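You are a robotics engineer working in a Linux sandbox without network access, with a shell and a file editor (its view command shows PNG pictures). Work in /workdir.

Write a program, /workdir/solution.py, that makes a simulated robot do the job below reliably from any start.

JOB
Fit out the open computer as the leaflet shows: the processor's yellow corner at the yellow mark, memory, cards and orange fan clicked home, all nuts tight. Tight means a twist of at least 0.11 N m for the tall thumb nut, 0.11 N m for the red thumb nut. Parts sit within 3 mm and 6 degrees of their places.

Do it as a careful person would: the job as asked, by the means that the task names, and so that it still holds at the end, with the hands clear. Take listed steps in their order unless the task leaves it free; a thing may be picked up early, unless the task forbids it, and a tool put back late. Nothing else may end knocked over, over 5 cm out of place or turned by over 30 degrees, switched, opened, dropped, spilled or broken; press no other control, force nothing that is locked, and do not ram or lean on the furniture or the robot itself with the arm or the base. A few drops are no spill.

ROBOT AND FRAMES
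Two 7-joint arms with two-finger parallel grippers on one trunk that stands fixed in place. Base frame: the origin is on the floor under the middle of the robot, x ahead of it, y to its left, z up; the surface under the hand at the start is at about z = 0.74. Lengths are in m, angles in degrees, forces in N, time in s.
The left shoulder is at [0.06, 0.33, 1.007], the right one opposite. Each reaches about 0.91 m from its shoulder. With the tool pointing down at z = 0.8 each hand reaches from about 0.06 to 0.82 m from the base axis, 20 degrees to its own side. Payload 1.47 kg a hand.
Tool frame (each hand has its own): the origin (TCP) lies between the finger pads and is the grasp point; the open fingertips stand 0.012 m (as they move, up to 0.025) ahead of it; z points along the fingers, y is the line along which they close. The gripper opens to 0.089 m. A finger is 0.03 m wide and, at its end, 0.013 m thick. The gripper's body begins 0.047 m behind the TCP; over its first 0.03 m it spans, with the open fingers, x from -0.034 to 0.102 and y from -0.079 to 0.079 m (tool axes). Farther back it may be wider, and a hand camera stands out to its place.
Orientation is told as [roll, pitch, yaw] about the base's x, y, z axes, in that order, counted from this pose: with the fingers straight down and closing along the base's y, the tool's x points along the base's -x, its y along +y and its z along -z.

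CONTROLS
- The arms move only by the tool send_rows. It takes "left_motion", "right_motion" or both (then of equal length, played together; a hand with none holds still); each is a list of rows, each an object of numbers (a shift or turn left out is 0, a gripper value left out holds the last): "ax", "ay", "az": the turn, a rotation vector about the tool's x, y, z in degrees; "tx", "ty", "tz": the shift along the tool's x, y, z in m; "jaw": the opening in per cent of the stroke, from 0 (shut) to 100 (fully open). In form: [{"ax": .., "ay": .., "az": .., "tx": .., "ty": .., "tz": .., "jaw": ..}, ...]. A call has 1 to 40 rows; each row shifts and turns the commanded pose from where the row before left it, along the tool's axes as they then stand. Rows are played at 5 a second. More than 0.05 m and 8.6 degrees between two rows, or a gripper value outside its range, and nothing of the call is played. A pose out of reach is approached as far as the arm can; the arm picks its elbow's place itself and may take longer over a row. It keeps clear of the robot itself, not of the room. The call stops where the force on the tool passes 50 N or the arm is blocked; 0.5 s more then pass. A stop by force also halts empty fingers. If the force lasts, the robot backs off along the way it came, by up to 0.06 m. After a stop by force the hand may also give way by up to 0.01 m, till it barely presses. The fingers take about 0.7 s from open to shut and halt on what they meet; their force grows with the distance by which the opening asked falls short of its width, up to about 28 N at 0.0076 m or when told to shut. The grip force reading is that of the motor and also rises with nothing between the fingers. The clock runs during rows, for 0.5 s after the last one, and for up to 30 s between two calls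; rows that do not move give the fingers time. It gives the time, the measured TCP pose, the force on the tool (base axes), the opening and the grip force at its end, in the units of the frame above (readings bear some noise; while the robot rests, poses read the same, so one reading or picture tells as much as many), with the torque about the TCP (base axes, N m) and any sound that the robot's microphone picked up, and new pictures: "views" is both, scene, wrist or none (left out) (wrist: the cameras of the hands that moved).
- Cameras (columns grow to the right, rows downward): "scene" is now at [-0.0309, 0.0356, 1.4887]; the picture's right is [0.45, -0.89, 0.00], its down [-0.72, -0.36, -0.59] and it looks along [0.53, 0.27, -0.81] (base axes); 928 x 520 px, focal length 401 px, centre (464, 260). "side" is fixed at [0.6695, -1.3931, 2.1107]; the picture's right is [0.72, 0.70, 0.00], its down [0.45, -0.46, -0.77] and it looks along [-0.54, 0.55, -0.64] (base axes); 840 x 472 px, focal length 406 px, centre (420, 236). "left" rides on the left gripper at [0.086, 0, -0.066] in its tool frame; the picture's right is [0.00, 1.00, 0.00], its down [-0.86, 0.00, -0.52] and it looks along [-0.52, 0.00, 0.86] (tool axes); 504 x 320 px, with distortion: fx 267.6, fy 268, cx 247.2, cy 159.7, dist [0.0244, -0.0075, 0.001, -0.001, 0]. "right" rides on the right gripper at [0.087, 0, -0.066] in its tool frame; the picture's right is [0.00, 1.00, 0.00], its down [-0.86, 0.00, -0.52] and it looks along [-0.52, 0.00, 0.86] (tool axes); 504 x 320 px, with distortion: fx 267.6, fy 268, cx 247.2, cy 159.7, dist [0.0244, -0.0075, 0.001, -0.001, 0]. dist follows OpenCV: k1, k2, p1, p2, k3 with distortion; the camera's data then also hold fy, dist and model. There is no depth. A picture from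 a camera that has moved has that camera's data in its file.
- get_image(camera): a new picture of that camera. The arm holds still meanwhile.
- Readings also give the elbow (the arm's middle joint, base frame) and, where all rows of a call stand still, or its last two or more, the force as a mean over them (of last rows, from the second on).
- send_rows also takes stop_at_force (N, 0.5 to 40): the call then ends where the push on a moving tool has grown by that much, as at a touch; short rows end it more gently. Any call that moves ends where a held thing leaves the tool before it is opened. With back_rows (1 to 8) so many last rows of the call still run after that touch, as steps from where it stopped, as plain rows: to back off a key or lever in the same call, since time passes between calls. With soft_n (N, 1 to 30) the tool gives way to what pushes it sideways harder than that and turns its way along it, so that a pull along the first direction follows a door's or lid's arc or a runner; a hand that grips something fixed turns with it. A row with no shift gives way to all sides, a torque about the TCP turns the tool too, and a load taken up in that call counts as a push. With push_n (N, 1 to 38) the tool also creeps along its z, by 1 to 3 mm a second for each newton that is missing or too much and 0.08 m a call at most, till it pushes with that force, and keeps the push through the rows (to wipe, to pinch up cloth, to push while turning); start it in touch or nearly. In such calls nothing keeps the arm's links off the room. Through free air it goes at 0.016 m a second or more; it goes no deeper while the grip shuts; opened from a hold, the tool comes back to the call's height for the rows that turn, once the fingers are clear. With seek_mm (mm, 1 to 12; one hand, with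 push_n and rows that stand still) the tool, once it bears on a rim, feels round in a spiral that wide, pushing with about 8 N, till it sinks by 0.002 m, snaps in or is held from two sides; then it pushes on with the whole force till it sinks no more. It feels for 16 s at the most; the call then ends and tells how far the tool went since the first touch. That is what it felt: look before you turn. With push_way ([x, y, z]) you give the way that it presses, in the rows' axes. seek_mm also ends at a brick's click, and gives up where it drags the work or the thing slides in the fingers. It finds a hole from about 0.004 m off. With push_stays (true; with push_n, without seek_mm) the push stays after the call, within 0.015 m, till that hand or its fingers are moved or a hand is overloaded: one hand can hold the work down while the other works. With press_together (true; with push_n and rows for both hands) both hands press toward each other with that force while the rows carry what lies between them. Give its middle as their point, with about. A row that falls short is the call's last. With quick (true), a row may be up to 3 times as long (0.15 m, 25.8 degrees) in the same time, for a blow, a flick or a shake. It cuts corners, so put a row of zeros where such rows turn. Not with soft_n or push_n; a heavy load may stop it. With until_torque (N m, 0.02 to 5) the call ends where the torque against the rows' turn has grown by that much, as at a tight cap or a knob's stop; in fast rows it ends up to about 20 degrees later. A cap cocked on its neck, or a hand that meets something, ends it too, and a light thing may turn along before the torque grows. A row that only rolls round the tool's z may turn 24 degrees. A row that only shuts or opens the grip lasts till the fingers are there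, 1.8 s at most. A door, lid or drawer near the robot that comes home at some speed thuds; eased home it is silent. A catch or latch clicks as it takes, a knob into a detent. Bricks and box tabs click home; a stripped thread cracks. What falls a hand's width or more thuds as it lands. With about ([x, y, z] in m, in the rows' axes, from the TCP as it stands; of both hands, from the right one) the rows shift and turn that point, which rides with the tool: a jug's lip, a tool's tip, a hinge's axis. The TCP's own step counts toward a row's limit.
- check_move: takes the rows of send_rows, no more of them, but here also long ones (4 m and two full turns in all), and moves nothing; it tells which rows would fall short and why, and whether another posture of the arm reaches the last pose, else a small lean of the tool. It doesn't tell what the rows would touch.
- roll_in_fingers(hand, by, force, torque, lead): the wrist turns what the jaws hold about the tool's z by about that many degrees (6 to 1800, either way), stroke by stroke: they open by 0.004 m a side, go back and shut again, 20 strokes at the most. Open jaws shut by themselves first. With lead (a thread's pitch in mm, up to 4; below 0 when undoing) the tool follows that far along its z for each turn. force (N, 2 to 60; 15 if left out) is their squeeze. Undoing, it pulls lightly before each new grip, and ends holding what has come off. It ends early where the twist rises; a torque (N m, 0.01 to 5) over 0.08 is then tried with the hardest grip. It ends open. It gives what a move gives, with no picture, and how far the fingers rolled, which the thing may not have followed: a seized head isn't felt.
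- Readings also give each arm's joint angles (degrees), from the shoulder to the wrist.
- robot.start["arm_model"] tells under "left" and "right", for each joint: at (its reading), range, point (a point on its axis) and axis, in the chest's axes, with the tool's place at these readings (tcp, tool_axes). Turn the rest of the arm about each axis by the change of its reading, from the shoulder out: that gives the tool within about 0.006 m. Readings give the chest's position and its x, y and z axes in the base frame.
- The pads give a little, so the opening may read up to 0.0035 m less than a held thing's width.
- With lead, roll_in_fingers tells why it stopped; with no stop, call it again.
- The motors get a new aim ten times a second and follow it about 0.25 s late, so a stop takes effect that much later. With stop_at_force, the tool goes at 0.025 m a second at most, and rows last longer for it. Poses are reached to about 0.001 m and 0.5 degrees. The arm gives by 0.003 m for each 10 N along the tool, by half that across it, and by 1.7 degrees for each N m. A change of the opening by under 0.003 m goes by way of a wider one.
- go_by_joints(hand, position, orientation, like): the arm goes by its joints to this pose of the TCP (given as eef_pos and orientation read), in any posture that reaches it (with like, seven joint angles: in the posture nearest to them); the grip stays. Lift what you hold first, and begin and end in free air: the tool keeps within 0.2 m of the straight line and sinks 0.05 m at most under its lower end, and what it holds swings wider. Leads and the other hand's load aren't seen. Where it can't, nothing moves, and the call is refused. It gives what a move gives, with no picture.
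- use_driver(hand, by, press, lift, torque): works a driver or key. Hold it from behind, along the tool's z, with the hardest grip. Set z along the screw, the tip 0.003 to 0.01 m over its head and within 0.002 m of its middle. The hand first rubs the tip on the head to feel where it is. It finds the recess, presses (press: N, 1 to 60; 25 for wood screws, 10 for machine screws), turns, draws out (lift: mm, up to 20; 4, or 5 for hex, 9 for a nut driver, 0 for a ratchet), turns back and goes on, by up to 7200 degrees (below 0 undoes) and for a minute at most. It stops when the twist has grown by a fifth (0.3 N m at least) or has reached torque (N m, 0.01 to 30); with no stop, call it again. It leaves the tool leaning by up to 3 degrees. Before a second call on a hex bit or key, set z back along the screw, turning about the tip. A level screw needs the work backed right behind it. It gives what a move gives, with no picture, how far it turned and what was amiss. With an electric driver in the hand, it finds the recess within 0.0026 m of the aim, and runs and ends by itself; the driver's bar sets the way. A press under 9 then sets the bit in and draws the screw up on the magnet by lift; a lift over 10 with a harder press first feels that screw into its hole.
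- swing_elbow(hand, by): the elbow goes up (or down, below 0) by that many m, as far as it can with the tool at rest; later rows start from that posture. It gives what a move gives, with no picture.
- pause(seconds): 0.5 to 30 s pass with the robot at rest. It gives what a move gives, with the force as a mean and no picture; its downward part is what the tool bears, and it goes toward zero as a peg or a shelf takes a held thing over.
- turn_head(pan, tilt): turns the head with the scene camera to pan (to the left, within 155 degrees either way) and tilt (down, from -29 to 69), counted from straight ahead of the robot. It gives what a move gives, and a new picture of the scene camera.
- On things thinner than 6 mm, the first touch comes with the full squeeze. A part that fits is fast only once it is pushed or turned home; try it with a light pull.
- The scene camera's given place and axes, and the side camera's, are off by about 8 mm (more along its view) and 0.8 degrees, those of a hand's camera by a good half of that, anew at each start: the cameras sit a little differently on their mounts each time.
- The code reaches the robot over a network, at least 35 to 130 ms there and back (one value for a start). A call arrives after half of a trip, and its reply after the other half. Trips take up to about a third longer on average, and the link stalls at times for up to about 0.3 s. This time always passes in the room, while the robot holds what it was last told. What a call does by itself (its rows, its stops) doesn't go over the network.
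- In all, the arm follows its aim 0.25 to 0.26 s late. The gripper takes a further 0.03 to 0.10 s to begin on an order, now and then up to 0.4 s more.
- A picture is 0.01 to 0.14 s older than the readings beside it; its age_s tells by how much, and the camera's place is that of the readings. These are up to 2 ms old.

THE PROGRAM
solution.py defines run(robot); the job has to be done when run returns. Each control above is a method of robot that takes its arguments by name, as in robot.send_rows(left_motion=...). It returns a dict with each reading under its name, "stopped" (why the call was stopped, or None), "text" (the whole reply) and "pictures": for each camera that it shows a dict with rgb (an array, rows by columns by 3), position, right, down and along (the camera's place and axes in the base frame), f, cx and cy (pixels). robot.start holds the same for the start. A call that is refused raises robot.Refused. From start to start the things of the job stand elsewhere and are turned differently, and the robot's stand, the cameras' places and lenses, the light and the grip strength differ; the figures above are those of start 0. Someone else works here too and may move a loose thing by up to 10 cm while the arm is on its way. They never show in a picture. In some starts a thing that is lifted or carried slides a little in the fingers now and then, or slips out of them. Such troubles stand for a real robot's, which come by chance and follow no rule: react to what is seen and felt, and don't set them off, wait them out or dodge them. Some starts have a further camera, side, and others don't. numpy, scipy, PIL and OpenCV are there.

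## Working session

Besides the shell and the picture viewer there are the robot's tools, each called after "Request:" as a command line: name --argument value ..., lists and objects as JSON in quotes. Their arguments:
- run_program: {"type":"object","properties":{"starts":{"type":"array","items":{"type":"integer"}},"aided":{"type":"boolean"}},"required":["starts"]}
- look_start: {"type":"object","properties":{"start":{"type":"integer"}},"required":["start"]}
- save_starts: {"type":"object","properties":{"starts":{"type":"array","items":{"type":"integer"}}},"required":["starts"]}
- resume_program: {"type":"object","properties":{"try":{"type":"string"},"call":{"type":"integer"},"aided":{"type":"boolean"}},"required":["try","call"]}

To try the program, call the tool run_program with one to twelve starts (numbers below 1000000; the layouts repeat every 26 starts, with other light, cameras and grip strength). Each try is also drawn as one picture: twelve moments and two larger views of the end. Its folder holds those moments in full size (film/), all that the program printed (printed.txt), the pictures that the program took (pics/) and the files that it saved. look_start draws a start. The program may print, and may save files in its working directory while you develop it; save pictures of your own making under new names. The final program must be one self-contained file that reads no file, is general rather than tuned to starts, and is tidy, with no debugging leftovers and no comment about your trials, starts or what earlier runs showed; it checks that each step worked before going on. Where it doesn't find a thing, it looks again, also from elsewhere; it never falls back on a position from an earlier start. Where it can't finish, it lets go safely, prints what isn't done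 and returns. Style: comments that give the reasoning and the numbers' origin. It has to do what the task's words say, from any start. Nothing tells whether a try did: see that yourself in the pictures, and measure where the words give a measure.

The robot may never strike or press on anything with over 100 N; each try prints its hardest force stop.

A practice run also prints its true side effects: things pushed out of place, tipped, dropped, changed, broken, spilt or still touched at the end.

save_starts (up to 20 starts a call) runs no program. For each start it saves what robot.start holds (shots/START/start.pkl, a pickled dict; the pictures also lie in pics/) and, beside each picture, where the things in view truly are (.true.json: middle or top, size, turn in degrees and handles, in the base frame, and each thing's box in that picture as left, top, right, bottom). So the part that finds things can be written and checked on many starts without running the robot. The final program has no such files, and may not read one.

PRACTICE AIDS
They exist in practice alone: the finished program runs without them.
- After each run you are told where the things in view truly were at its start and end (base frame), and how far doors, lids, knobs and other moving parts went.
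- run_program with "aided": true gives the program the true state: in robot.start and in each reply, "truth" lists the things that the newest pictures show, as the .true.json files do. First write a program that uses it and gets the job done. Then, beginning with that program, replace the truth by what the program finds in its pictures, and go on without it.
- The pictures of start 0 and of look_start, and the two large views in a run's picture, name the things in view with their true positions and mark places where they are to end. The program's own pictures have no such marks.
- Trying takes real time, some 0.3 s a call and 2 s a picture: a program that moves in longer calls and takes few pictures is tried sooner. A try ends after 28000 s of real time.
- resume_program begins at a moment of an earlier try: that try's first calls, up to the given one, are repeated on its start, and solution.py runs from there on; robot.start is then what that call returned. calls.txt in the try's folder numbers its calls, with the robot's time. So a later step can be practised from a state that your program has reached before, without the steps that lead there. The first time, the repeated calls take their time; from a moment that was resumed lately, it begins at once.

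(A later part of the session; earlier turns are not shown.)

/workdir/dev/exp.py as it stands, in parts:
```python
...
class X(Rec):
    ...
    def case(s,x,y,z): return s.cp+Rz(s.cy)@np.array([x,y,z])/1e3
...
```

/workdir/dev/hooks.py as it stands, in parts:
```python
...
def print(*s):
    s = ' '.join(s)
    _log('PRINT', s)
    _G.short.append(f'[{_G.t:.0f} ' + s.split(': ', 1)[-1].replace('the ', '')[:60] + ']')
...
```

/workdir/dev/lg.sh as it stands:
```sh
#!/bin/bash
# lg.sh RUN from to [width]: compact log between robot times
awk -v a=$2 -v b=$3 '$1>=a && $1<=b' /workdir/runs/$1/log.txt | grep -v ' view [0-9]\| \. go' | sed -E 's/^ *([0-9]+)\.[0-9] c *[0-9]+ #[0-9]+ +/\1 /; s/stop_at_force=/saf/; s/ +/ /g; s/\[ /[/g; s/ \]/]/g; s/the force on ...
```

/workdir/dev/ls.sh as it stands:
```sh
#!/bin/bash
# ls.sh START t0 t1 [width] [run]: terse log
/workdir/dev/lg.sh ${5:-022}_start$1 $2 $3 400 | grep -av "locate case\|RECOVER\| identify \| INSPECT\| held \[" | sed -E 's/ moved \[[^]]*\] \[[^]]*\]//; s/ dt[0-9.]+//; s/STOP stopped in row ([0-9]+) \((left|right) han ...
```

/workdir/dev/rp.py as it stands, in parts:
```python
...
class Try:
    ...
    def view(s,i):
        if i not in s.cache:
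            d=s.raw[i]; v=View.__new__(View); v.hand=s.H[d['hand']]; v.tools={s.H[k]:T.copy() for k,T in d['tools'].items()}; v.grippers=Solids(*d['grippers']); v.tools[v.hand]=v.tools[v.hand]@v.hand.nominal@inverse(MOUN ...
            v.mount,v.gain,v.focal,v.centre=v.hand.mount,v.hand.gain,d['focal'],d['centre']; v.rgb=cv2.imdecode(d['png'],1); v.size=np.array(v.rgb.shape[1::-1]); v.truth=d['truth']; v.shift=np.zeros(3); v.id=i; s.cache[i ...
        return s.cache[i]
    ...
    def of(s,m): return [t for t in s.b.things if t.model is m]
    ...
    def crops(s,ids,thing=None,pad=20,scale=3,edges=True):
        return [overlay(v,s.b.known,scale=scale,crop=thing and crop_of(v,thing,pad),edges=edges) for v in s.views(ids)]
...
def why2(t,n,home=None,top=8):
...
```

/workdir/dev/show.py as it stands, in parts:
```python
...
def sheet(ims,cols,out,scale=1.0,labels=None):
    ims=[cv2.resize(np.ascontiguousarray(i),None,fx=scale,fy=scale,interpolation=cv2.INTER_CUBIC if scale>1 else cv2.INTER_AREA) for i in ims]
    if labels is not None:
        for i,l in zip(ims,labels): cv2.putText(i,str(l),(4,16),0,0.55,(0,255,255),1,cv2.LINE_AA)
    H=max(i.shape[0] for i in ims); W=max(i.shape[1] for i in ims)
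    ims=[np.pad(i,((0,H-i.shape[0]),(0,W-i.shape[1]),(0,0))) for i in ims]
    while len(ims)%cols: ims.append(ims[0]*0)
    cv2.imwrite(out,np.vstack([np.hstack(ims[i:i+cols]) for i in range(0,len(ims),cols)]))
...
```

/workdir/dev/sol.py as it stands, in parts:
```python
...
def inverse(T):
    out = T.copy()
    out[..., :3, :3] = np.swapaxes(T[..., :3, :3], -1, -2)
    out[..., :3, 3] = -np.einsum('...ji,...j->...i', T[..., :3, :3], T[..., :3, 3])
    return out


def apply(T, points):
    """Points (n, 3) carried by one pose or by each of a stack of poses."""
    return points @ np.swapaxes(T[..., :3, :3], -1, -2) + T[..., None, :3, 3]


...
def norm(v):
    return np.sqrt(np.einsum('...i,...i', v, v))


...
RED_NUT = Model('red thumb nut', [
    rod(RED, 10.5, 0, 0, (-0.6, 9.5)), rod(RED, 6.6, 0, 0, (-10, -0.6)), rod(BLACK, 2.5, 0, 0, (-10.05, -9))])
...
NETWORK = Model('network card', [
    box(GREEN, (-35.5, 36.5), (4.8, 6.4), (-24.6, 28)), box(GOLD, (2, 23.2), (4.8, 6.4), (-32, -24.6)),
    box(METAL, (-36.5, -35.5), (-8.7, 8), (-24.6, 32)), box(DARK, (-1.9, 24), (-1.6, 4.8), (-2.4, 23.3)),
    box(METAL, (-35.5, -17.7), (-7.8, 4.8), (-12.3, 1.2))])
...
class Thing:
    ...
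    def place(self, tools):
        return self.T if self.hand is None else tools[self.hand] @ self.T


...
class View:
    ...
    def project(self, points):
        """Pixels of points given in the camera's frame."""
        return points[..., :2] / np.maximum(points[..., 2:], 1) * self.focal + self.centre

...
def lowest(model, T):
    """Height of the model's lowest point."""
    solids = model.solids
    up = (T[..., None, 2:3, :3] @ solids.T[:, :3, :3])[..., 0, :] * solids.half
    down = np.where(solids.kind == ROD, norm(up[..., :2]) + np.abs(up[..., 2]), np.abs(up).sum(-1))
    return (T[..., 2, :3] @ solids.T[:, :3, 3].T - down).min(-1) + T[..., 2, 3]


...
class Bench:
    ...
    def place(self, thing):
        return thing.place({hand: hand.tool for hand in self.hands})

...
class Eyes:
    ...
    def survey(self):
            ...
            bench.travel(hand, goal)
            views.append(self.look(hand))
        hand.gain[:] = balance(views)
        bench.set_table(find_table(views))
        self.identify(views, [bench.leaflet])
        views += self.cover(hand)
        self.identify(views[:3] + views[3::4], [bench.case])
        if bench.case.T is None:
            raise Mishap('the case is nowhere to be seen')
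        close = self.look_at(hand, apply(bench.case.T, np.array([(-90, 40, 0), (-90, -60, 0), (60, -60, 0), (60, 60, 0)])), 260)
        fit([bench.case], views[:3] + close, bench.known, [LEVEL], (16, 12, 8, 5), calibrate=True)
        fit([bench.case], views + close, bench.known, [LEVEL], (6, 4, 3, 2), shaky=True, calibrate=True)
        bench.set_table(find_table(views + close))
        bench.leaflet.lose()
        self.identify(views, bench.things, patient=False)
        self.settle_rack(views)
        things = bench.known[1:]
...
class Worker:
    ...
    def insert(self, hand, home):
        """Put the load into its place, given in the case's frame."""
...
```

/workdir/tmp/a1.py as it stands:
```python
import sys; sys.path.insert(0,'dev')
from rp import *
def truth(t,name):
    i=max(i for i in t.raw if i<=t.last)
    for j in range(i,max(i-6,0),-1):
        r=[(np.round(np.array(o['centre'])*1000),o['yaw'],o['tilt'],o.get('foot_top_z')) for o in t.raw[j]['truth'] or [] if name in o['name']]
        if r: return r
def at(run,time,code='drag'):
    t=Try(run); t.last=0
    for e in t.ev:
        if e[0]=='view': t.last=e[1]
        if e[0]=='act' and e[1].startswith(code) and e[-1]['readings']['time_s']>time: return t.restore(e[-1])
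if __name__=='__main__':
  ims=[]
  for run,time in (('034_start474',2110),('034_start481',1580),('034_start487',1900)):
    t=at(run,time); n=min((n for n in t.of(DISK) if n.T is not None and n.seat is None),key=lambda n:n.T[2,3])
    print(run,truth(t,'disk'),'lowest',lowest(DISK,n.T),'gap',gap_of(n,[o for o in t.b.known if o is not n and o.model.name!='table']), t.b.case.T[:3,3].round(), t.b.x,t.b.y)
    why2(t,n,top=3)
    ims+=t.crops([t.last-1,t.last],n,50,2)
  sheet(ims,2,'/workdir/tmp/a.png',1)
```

View /workdir/tmp/a.png

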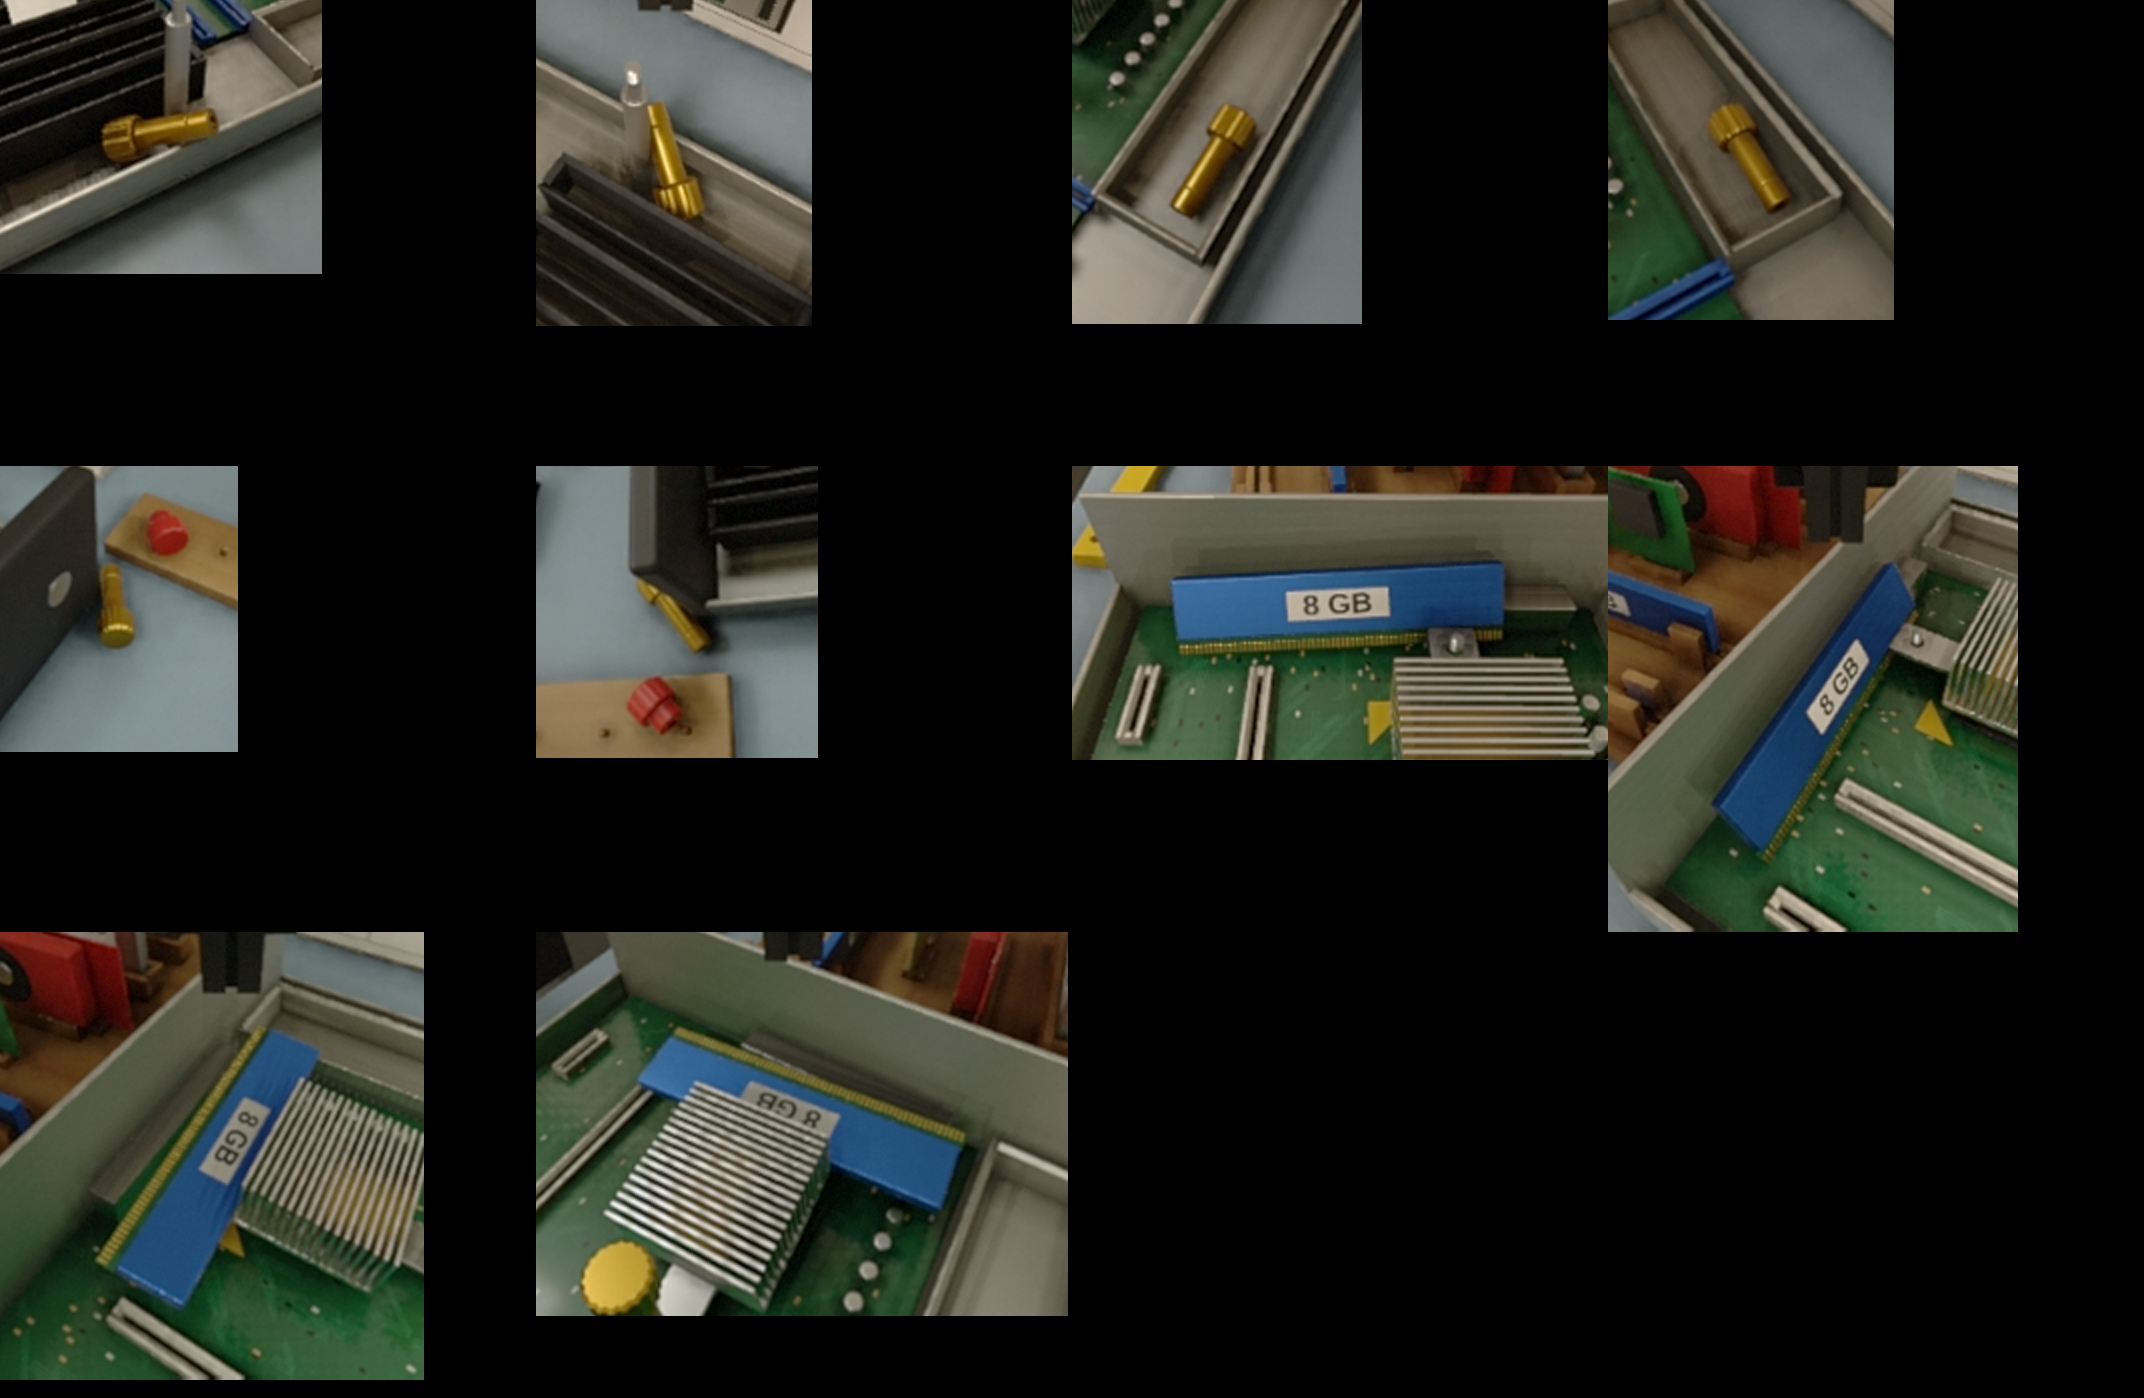

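```bash
cd /workdir; dev/ls.sh 474 1095 1270 150 034 | grep -av "view\|search" | head -50; echo; dev/ls.sh 475 1480 1545 150 034 | grep -av "view\|search" | head -24;  echo; dev/ls.sh 490 2290 2365 150 034 | grep -av "view\|search" | head -24
```

```text
1101 r 10 [0 -4 95] saf4 -> [490 41 937] [41 41 -22] F [0 0 0] w23 
1106 r 18 [0 0 45] saf4 -> [482 77 912] [41 41 -22] F [0 0 1] w23 
1107 r 1 [0] -> [483 76 913] [41 41 -21] F [1 2 1] w15 
1108 l 1 [66] -> [478 112 930] [55 0 164] F [0 0 0] w66 
1114 l 14 [0 0 -140] saf16 -> [511 223 1009] [55 0 164] F [0 0 0] w66 
1114 I30
1125 r 9 [-41 0 75] saf4 -> [412 266 814] [0 30 -90] F [0 0 0] w14 
1126 r 1 [-4 0 6] saf4 -> [413 267 809] [0 31 -90] F [0 0 3] w14 
1130 r 16 [-8 0 15] saf4 -> [413 269 792] [0 30 -90] F [0 0 3] w14 
1132 r 8 soft_n=2 push_n=15 -> [413 268 789] [0 30 -89] F [-2 -2 12] w14 
1149 r 3 seek_mm=4 push_n=15 -> [409 266 788] [2 29 -91] F [4 2 1] w14 went: [-0.0025, -0.0015, 0]
1149 PRINT graphics card: the graphics card did not go in
1154 r 12 [55 4 -96] saf16 -> [405 267 898] [1 29 -91] F [0 0 0] w14 
1154 HELD?
1169 I19
1183 r 9 [-28 0 81] saf4 -> [413 270 815] [0 18 -89] F [0 0 -1] w14 
1185 r 1 [-2 0 7] saf4 -> [412 272 811] [0 19 -89] F [0 1 2] w14 
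1189 r 16 [-5 0 16] saf4 -> [411 269 796] [0 19 -89] F [0 0 2] w14 row15 touch
1191 r 8 soft_n=2 push_n=15 -> [412 269 792] [0 20 -89] F [-1 -2 12] w14 
1208 r 3 seek_mm=4 push_n=15 -> [412 269 791] [0 20 -89] F [-5 10 5] w14 went: [0.0007, -0.0025, 0.0001]
1208 PRINT graphics card: the graphics card did not go in
1213 r 12 [37 0 -103] saf16 -> [420 259 896] [0 18 -90] F [0 0 0] w14 
1213 HELD?
1228 I9
1241 r 9 [-13 0 84] saf4 -> [412 275 818] [0 9 -90] F [0 0 -1] w14 
1243 r 1 [-1 0 7] saf4 -> [412 274 812] [0 9 -89] F [-1 -1 2] w14 
1247 r 16 [-2 0 17] saf4 -> [413 275 793] [0 9 -90] F [0 0 4] w14 
1249 r 8 soft_n=2 push_n=15 -> [412 276 793] [0 9 -89] F [0 -2 14] w14 
1266 r 3 seek_mm=4 push_n=15 -> [410 276 793] [2 7 -89] F [-1 -2 6] w14 went: [-0.0016, 0.0004, -0.0001]
1266 PRINT graphics card: the graphics card did not go in

1486 r 10 [0 0 94] saf4 -> [498 -32 987] [-45 8 179] F [0 0 0] w23 
1488 r 1 [-1 -2 0] saf4 -> [498 -32 987] [-44 9 -179] F [0 0 0] w23 
1492 r 18 [0 0 45] saf4 -> [503 0 956] [-44 9 -179] F [0 0 0] w23 
1493 r 1 [0] -> [503 -1 955] [-44 9 -179] F [1 -1 -1] w14 
1494 l 1 [67] -> [472 36 940] [42 18 168] F [0 0 0] w67 
1500 l 14 [0 0 -140] saf16 -> [457 133 1039] [42 18 168] F [0 0 0] w67 
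1500 I15
1512 r 9 [22 0 83] saf4 -> [437 301 831] [0 -14 94] F [0 0 -1] w14 
1513 r 1 [2 0 7] saf4 -> [437 302 822] [0 -14 94] F [0 0 -1] w14 
1516 r 16 [4 0 16] saf4 -> [438 302 812] [0 -15 94] F [0 0 0] w14 row13 touch
1519 r 8 soft_n=2 push_n=15 -> [437 303 813] [0 -15 94] F [0 0 11] w14 
1536 r 3 seek_mm=4 push_n=15 -> [450 300 810] [0 -14 93] F [0 0 6] w14 went: [0.0118, -0.0033, -0.0021]
1536 PRINT graphics card: the graphics card did not go in
1540 r 11 [-26 1 -104] saf16 -> [450 298 911] [1 -13 93] F [0 0 -2] w14 
1540 PRINT FAIL the graphics card could not be put in
1540 ===== case fan
1540 HELD?

2290 l 17 [-18 0 17] saf4 -> [434 -41 818] [0 46 -150] F [0 0 -5] w40 row14 touch
2291 l 1 [56] -> [434 -41 818] [0 46 -150] F [0 1 0] w55 
2293 l 9 [0 0 -45] saf8 -> [406 -59 847] [0 46 -150] F [0 0 0] w55 
2296 l 6 [0 0 -59] saf16 -> [368 -78 890] [0 46 -150] F [0 0 0] w55 
2304 measure power supply [348, 349, 350] met 78 57 78 57 78 57 90 90 92 of 398 err [0 0 0] yaw 30/30 tilt 0/0
2304 inspected power supply True err [0 0 0] yaw 30/30 tilt 0/0
2304 POWE:L0
2304 grip [0 1 0 0 0 -1 0 0 22] 40.1
2308 l 1 [56] -> [471 -40 918] [0 -15 180] F [0 0 0] w55 
2312 locate power supply [351] met 80 90 89 91 of 468 err [0 0 0] yaw 30/30 tilt 0/0
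2315 l 4 [0 0 36] saf4 -> [441 -38 848] [0 0 30] F [0 0 0] w55 
2315 locate power supply [351, 352] met 72 89 88 90 of 532 err [0 0 0] yaw 30/30 tilt 0/0
2320 l 19 [0 0 45] saf4 -> [441 -37 802] [0 0 30] F [0 0 0] w55 
2322 l 1 [0] -> [441 -37 802] [0 0 30] F [0 0 0] w40 
2327 l 13 [0 0 -122] saf16 -> [440 -38 924] [0 0 30] F [0 0 -6] w40 
2327 I0
2336 l 8 [0 0 80] saf4 -> [525 321 846] [0 0 -89] F [0 1 -6] w40 
2337 l 1 [0 0 8] saf4 -> [526 321 837] [0 0 -89] F [0 0 -6] w40 
2339 l 19 [0 0 30] saf4 -> [527 322 834] [0 0 -89] F [0 0 -5] w40 row5 touch
2341 l 8 soft_n=2 push_n=6 -> [526 319 834] [0 0 -89] F [0 1 -1] w40 
2358 l 3 seek_mm=4 push_n=6 -> [526 320 835] [0 0 -92] F [-4 0 1] w40 went: [-0.0005, 0.0004, 0.0001]
2358 PRINT power supply: the power supply did not go in
2363 l 10 [0 -1 -91] saf16 -> [527 319 924] [0 0 -93] F [0 0 -5] w40 
2363 HELD?
```

```bash
cd /workdir; for s in 471 482 480 484; do echo "== $s"; cat runs/034_start$s/short.txt | sed -E 's/\[[0-9]+ [a-z ]+ slipped out of fingers\]//g; s/is nowhere to be seen/?/g' | head -c 1500; echo; done; cat > tmp/a3.py <<'E'
import sys; sys.path.insert(0,'dev')
from rp import *
for s in (471,482,487):
    t=Try(f'034_start{s}'); seen=None
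    for i,d in sorted(t.raw.items())[-150:]:
        r=sorted({tuple(np.round(np.array(o['centre'])*100).astype(int).tolist()) for o in d['truth'] or [] if 'red' in o['name']})
        if r and r!=seen: print(s,i,r,end='; '); seen=r
    print()
E
python3 tmp/a3.py | cut -c1-900
```

```text
== 471
lost: proc:R15 v15 DROP  proc:R0 [237 processor stands otherwise than it did] proc:R17  proc:L36 i0 press heat:L0 DROP  heat:L0 i0  heat:L0 i0 tall:L0 i0 tall:L15 v15 DROP  tall:L0  tall:L9 v9 tall:L39 v45 tall:L0 i0 oran:L0 i0 memo:L15 i15 memo:L15 i15 netw:L0 i0 grap:L0 i0 DROP  grap:R7 >L45 i0 case:L0 i0 case:L0 DROP  [1315 case fan ?] [1430 case fan ?] [1548 case fan ?] [1669 case fan ?] [1776 case fan ?] [1776 FAIL case fan could not be put in] disk:L0 DROP  disk:L0 i0 disk:L0 i0  disk:L1 i0 DROP  disk:L0 >R45 [2066 disk drive stands otherwise than it did] held? >R48 i30 [2144 disk drive did not go in] held? i29 disk:L2 i15 disk:L0 i0 clam:L0 i0 DROP  clam:L0 [2446 fingers met something before they were round clamp bar] clam:L0 [2473 fingers met something before they were round clamp bar] clam:L0 [2500 fingers met something before they were round clamp bar] clam:L0 [2527 fingers met something before they were round clamp bar] clam:L15 i15 red :L0 i0 red :L0 i0 DROP  drag [2790 there is no way to grip red thumb nut] drag [2802 there is no way to grip red thumb nut] drag [2812 there is no way to grip red thumb nut] drag [2822 there is no way to grip red thumb nut] drag [2833 there is no way to grip red thumb nut] [2833 FAIL red thumb nut could not be put in] powe:L0 i0
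== 482
lost: proc:L30 v30 proc:L0 i0 press heat:L0 i0 DROP  heat:L20 i0 tall:L0 i0 tall:L0 DROP  tall:L0 i0 oran:L0 i0 DROP  [708 orange fan ?] [824 orange fan ?] [943 orange fan ?] [1063 orange fan ?] oran:L38 v60 oran:L0 i0 memo:L0 i0 memo:L15 i15 netw:L10 DROP  netw:R15 >L40 i0 grap:L0 i0 case:L0 i0 case:L30 [1640 case fan is not where it was] case:R15 v15 DROP  case:R45 [1762 case fan is not where it was] case:L0 v0 case:L0 v0 case:L0 >R45 i0 disk:L0 i0 disk:L2 i0 disk:L0 DROP  disk:L0 >R45 i15 clam:L0 i0 DROP  clam:L0 [2372 fingers met something before they were round clamp bar] clam:L0 i0 red :L0 DROP  red :L0 i0 [2547 red thumb nut did not catch its thread] held? i1 red :L15 v15 DROP  red :L25 [2687 red thumb nut stands otherwise than it did] red :R23 [2708 red thumb nut stands otherwise than it did] red :L9 [2768 fingers met something before they were round red thumb nut] red :R16 [2795 red thumb nut stands otherwise than it did] drag [2811 fingers cannot get at red thumb nut] [2811 FAIL red thumb nut could not be put in] powe:L0 i0 DROP  powe:L0 i0
== 480
lost: proc:R15 v15  proc:R9 v15 proc:L0 i0 press heat:L30 i30 tall:L0 i0 DROP  tall:L0 i0 oran:L0 i0 DROP  oran:L26 i0 memo:L0 i0 memo:L15  memo:L8  memo:L9 i0 netw:L0 i0 [823 network card met something above its place] held? i0 [849 network card met something above its place] held? i0 [879 network card met something above its place] held? i0 [909 network card met something above its place] held? i0 [940 network card met something above its place] held? i0 [982 network card met something above its place] [986 FAIL network card could not be put in] held? [1005 there is no place to put network card] [1005 there is no place to put network card] [1005 there is no place to put network card] [1005 there is no place to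 put network card] [1005 there is no place to put network card] [1005 there is no place to put network card] [1005 FAIL graphics card could not be put in] v0 [1041 network card met something on its way down] held? v0 [1085 network card met something on its way down] held? v0 [1125 network card met something on its way down] held? v0 [1172 network card met something on its way down] held? v0 [1224 network card met something on its way down] held? v0 [1267 network card met something on its way down] [1271 FAIL case fan could not be put in] held? v0 [1313 network card met something on its way down] held? v0 [1358 network card met something on its way down] held? v0 [1399 network card met something on its way down] held?  [1483 network card ?] case:L0 i0 DROP  [1541 FAIL c
== 484
lost: proc:L0 DROP  proc:L0 i0 press heat:L0 i0 tall:L0 i0 DROP  tall:L0 i0 tall:L0 i0 oran:L0 i0 memo:L0 DROP  memo:L15 i0 memo:L0 DROP  memo:L0 i0 netw:L1 >R46 i30 grap:L0 i0 DROP  [1005 graphics card ?] [1120 graphics card ?] [1240 graphics card ?] [1355 graphics card ?] [1481 graphics card ?] [1481 FAIL graphics card could not be put in] case:L0 i0 DROP  case:L0 i0 DROP  case:L10 v60 case:L0 i0 case:L0 i0 disk:L1 DROP  disk:L2 i0 DROP  disk:L0 i0 disk:L0 DROP  disk:L0 i0 disk:L2 >R48 i15 clam:L0 i0 DROP  clam:L20 i15 red :L15 v15 DROP  red :L0 i0 red :L15 v15 red :L0 i0 powe:L0 DROP  powe:L0 i0
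471 400 [(39, -28, 74)]; 471 401 [(71, 9, 76)]; 
```

```bash
cd /workdir; dev/ls.sh 480 775 850 150 034 | grep -av "view\|search" | head -30; cat > tmp/a2.py <<'E'
import sys; sys.path.insert(0,'tmp')
from a1 import *
ims=[]
t=at('034_start480',825,'i0'); n=t.of(NETWORK)[0]; print(truth(t,'netw'),truth(t,'graph'), t.b.place(n)[:3,3]); ims+=t.crops([t.last-3,t.last-1,t.last],None,50,1,edges=True)
t=at('034_start484',1400,'case'); print(truth(t,'graph'))
ids=[i for i,d in t.raw.items() if t.last-40<i<t.last and any('graph' in o['name'] for o in d['truth'] or [])]
g=[o for o in t.raw[ids[0]]['truth'] if 'graph' in o['name']][0]; print(g); ids.sort(key=lambda i:norm(t.view(i).project(apply(inverse(t.view(i).camera),1000*np.array(g['centre'])))-(250,130)))
ims+=t.crops(ids[:3],None,50,1,edges=False)
for run,time,m,nm in (('034_start471',2800,RED_NUT,'red'),('034_start482',2800,RED_NUT,'red')):
    t=at(run,time); ns=[n for n in t.of(m) if n.T is not None and n.seat is None]; n=min(ns,key=lambda n:norm((n.T-t.b.case.T)[:3,3]))
    print(run,truth(t,nm),'lowest',round(lowest(m,n.T)),'case', t.b.case.T[:3,3].round(), t.b.x,t.b.y)
    why2(t,n,top=3)
    ims+=t.crops([t.last-2,t.last-1,t.last],n,50,2,edges=False)
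sheet(ims,3,'/workdir/tmp/a.png',1)
E
python3 tmp/a2.py 2>&1 | cut -c1-300 | head -60
```

```text
777 l 18 [0 0 44] saf4 -> [488 567 805] [1 -9 -94] F [0 1 0] w21 
778 l 1 [0] -> [488 567 805] [1 -9 -94] F [0 0 1] w6 
783 l 12 [-17 2 -111] saf16 -> [488 567 921] [1 -9 -94] F [0 0 0] w6 
783 I0
789 l 9 [0 0 85] saf4 -> [506 273 819] [0 0 174] F [0 0 0] w6 
791 l 1 [0 0 8] saf4 -> [505 272 812] [0 0 174] F [0 0 0] w6 
793 l 16 [0 0 17] saf4 -> [506 274 807] [0 0 174] F [2 0 -2] w6 STOP heard: snap | stopped in row 7 (left hand): touch
794 l 6 soft_n=1 push_n=3 -> [506 274 807] [0 0 174] F [0 0 3] w6 
796 l 1 [15] -> [506 274 807] [0 0 174] F [0 0 0] w14 
798 l 10 [0 0 -45] saf8 -> [506 276 851] [0 0 174] F [0 0 0] w14 
800 l 4 [0 0 -36] saf16 -> [504 275 886] [0 0 174] F [0 0 0] w14 
800 locate_seated memory stick [128, 129] met 52 51 62 52 49 55 58 30 57 of 89 err [2 1 3] yaw 86/-96 tilt 7/0 BAD
800 is_home True [-1 1 3] 7.092482991261006
800 is_home True [-1 1 3] 7.092482991261006
800 ===== network card
800 NETW:L0
800 grip [0 1 0 0 0 -1 3 2 26] 8.0
803 l 1 [24] -> [504 275 886] [0 0 174] F [0 0 0] w23 
805 locate network card [130] met 66 66 of 90 err [1 0 0] yaw -94/-95 tilt 0/0
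807 l 4 [-1 0 33] saf4 -> [530 600 854] [0 0 -94] F [0 1 0] w23 
807 locate network card [130, 131] met 67 70 of 177 err [1 -1 0] yaw -94/-95 tilt 0/0
811 l 18 [0 0 45] saf4 -> [532 601 811] [0 0 -94] F [0 0 0] w23 
812 l 1 [0] -> [532 601 811] [0 0 -94] F [0 0 0] w8 
817 l 12 [0 0 -113] saf16 -> [531 599 924] [0 0 -94] F [0 0 0] w8 
817 I0
822 l 9 [0 0 86] saf4 -> [412 428 864] [0 0 -95] F [0 -1 0] w8 row7 touch
822 PRINT network card: the network card met something above its place
825 l 6 [0 0 -59] saf16 -> [411 428 923] [0 0 -95] F [0 0 0] w8 
825 HELD?
837 I0
[(array([477., 125., 923.]), -95.0, 28, [0.877, 0.968])] [(array([569., 596., 784.]), -95.0, 0, [0.752, 0.816])] [478.16 128.   950.64]
[(array([425., 430., 788.]), -97.0, 90, [0.749, 0.827])]
{'name': 'graphics card', 'centre': [0.425, 0.43, 0.788], 'size': [0.146, 0.017, 0.064], 'yaw': -97.0, 'tilt': 90, 'foot_top_z': [0.749, 0.827]}
034_start471 None lowest 740 case [481. 249. 740.] [290. 890.] [-162.  758.]
red thumb nut pick inf at [672. 114. 749.] case [142. 186.   9.] up [-0. -0. -1.]
  tilt 0 w 21 [(-4.3, 'rack'), (-1.3, 'leafle'), (-0.5, 'case5')] onward [41. 42.] excess [-71, 36]
  tilt 0 w 21 [(-4.3, 'rack'), (-1.3, 'leafle'), (-0.5, 'case5')] onward [41. 42.] excess [-71, 36]
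  tilt 0 w 21 [(-4.3, 'rack'), (4.3, 'case5'), (5.5, 'leafle')] onward [41. 42.] excess [-71, 36]
034_start482 None lowest 740 case [475. 290. 740.] [290. 882.] [-106.  806.]
red thumb nut pick 32.0 at [621. 120. 750.] case [170. 146.  10.] up [ 0.93 -0.    0.38]
  tilt 8 w 21 [(-0.9, 'case5'), (-0.9, 'peg bo'), (3.7, 'room0')] onward [13. 14.] excess [-104, -34]
  tilt 23 w 21 [(-2.4, 'peg bo'), (-0.1, 'room0'), (-0.1, 'table')] onward [11. 12.] excess [-75, -71]
  tilt 23 w 21 [(-2.4, 'peg bo'), (-0.1, 'room0'), (-0.1, 'table')] onward [11. 12.] excess [-75, -71]
```

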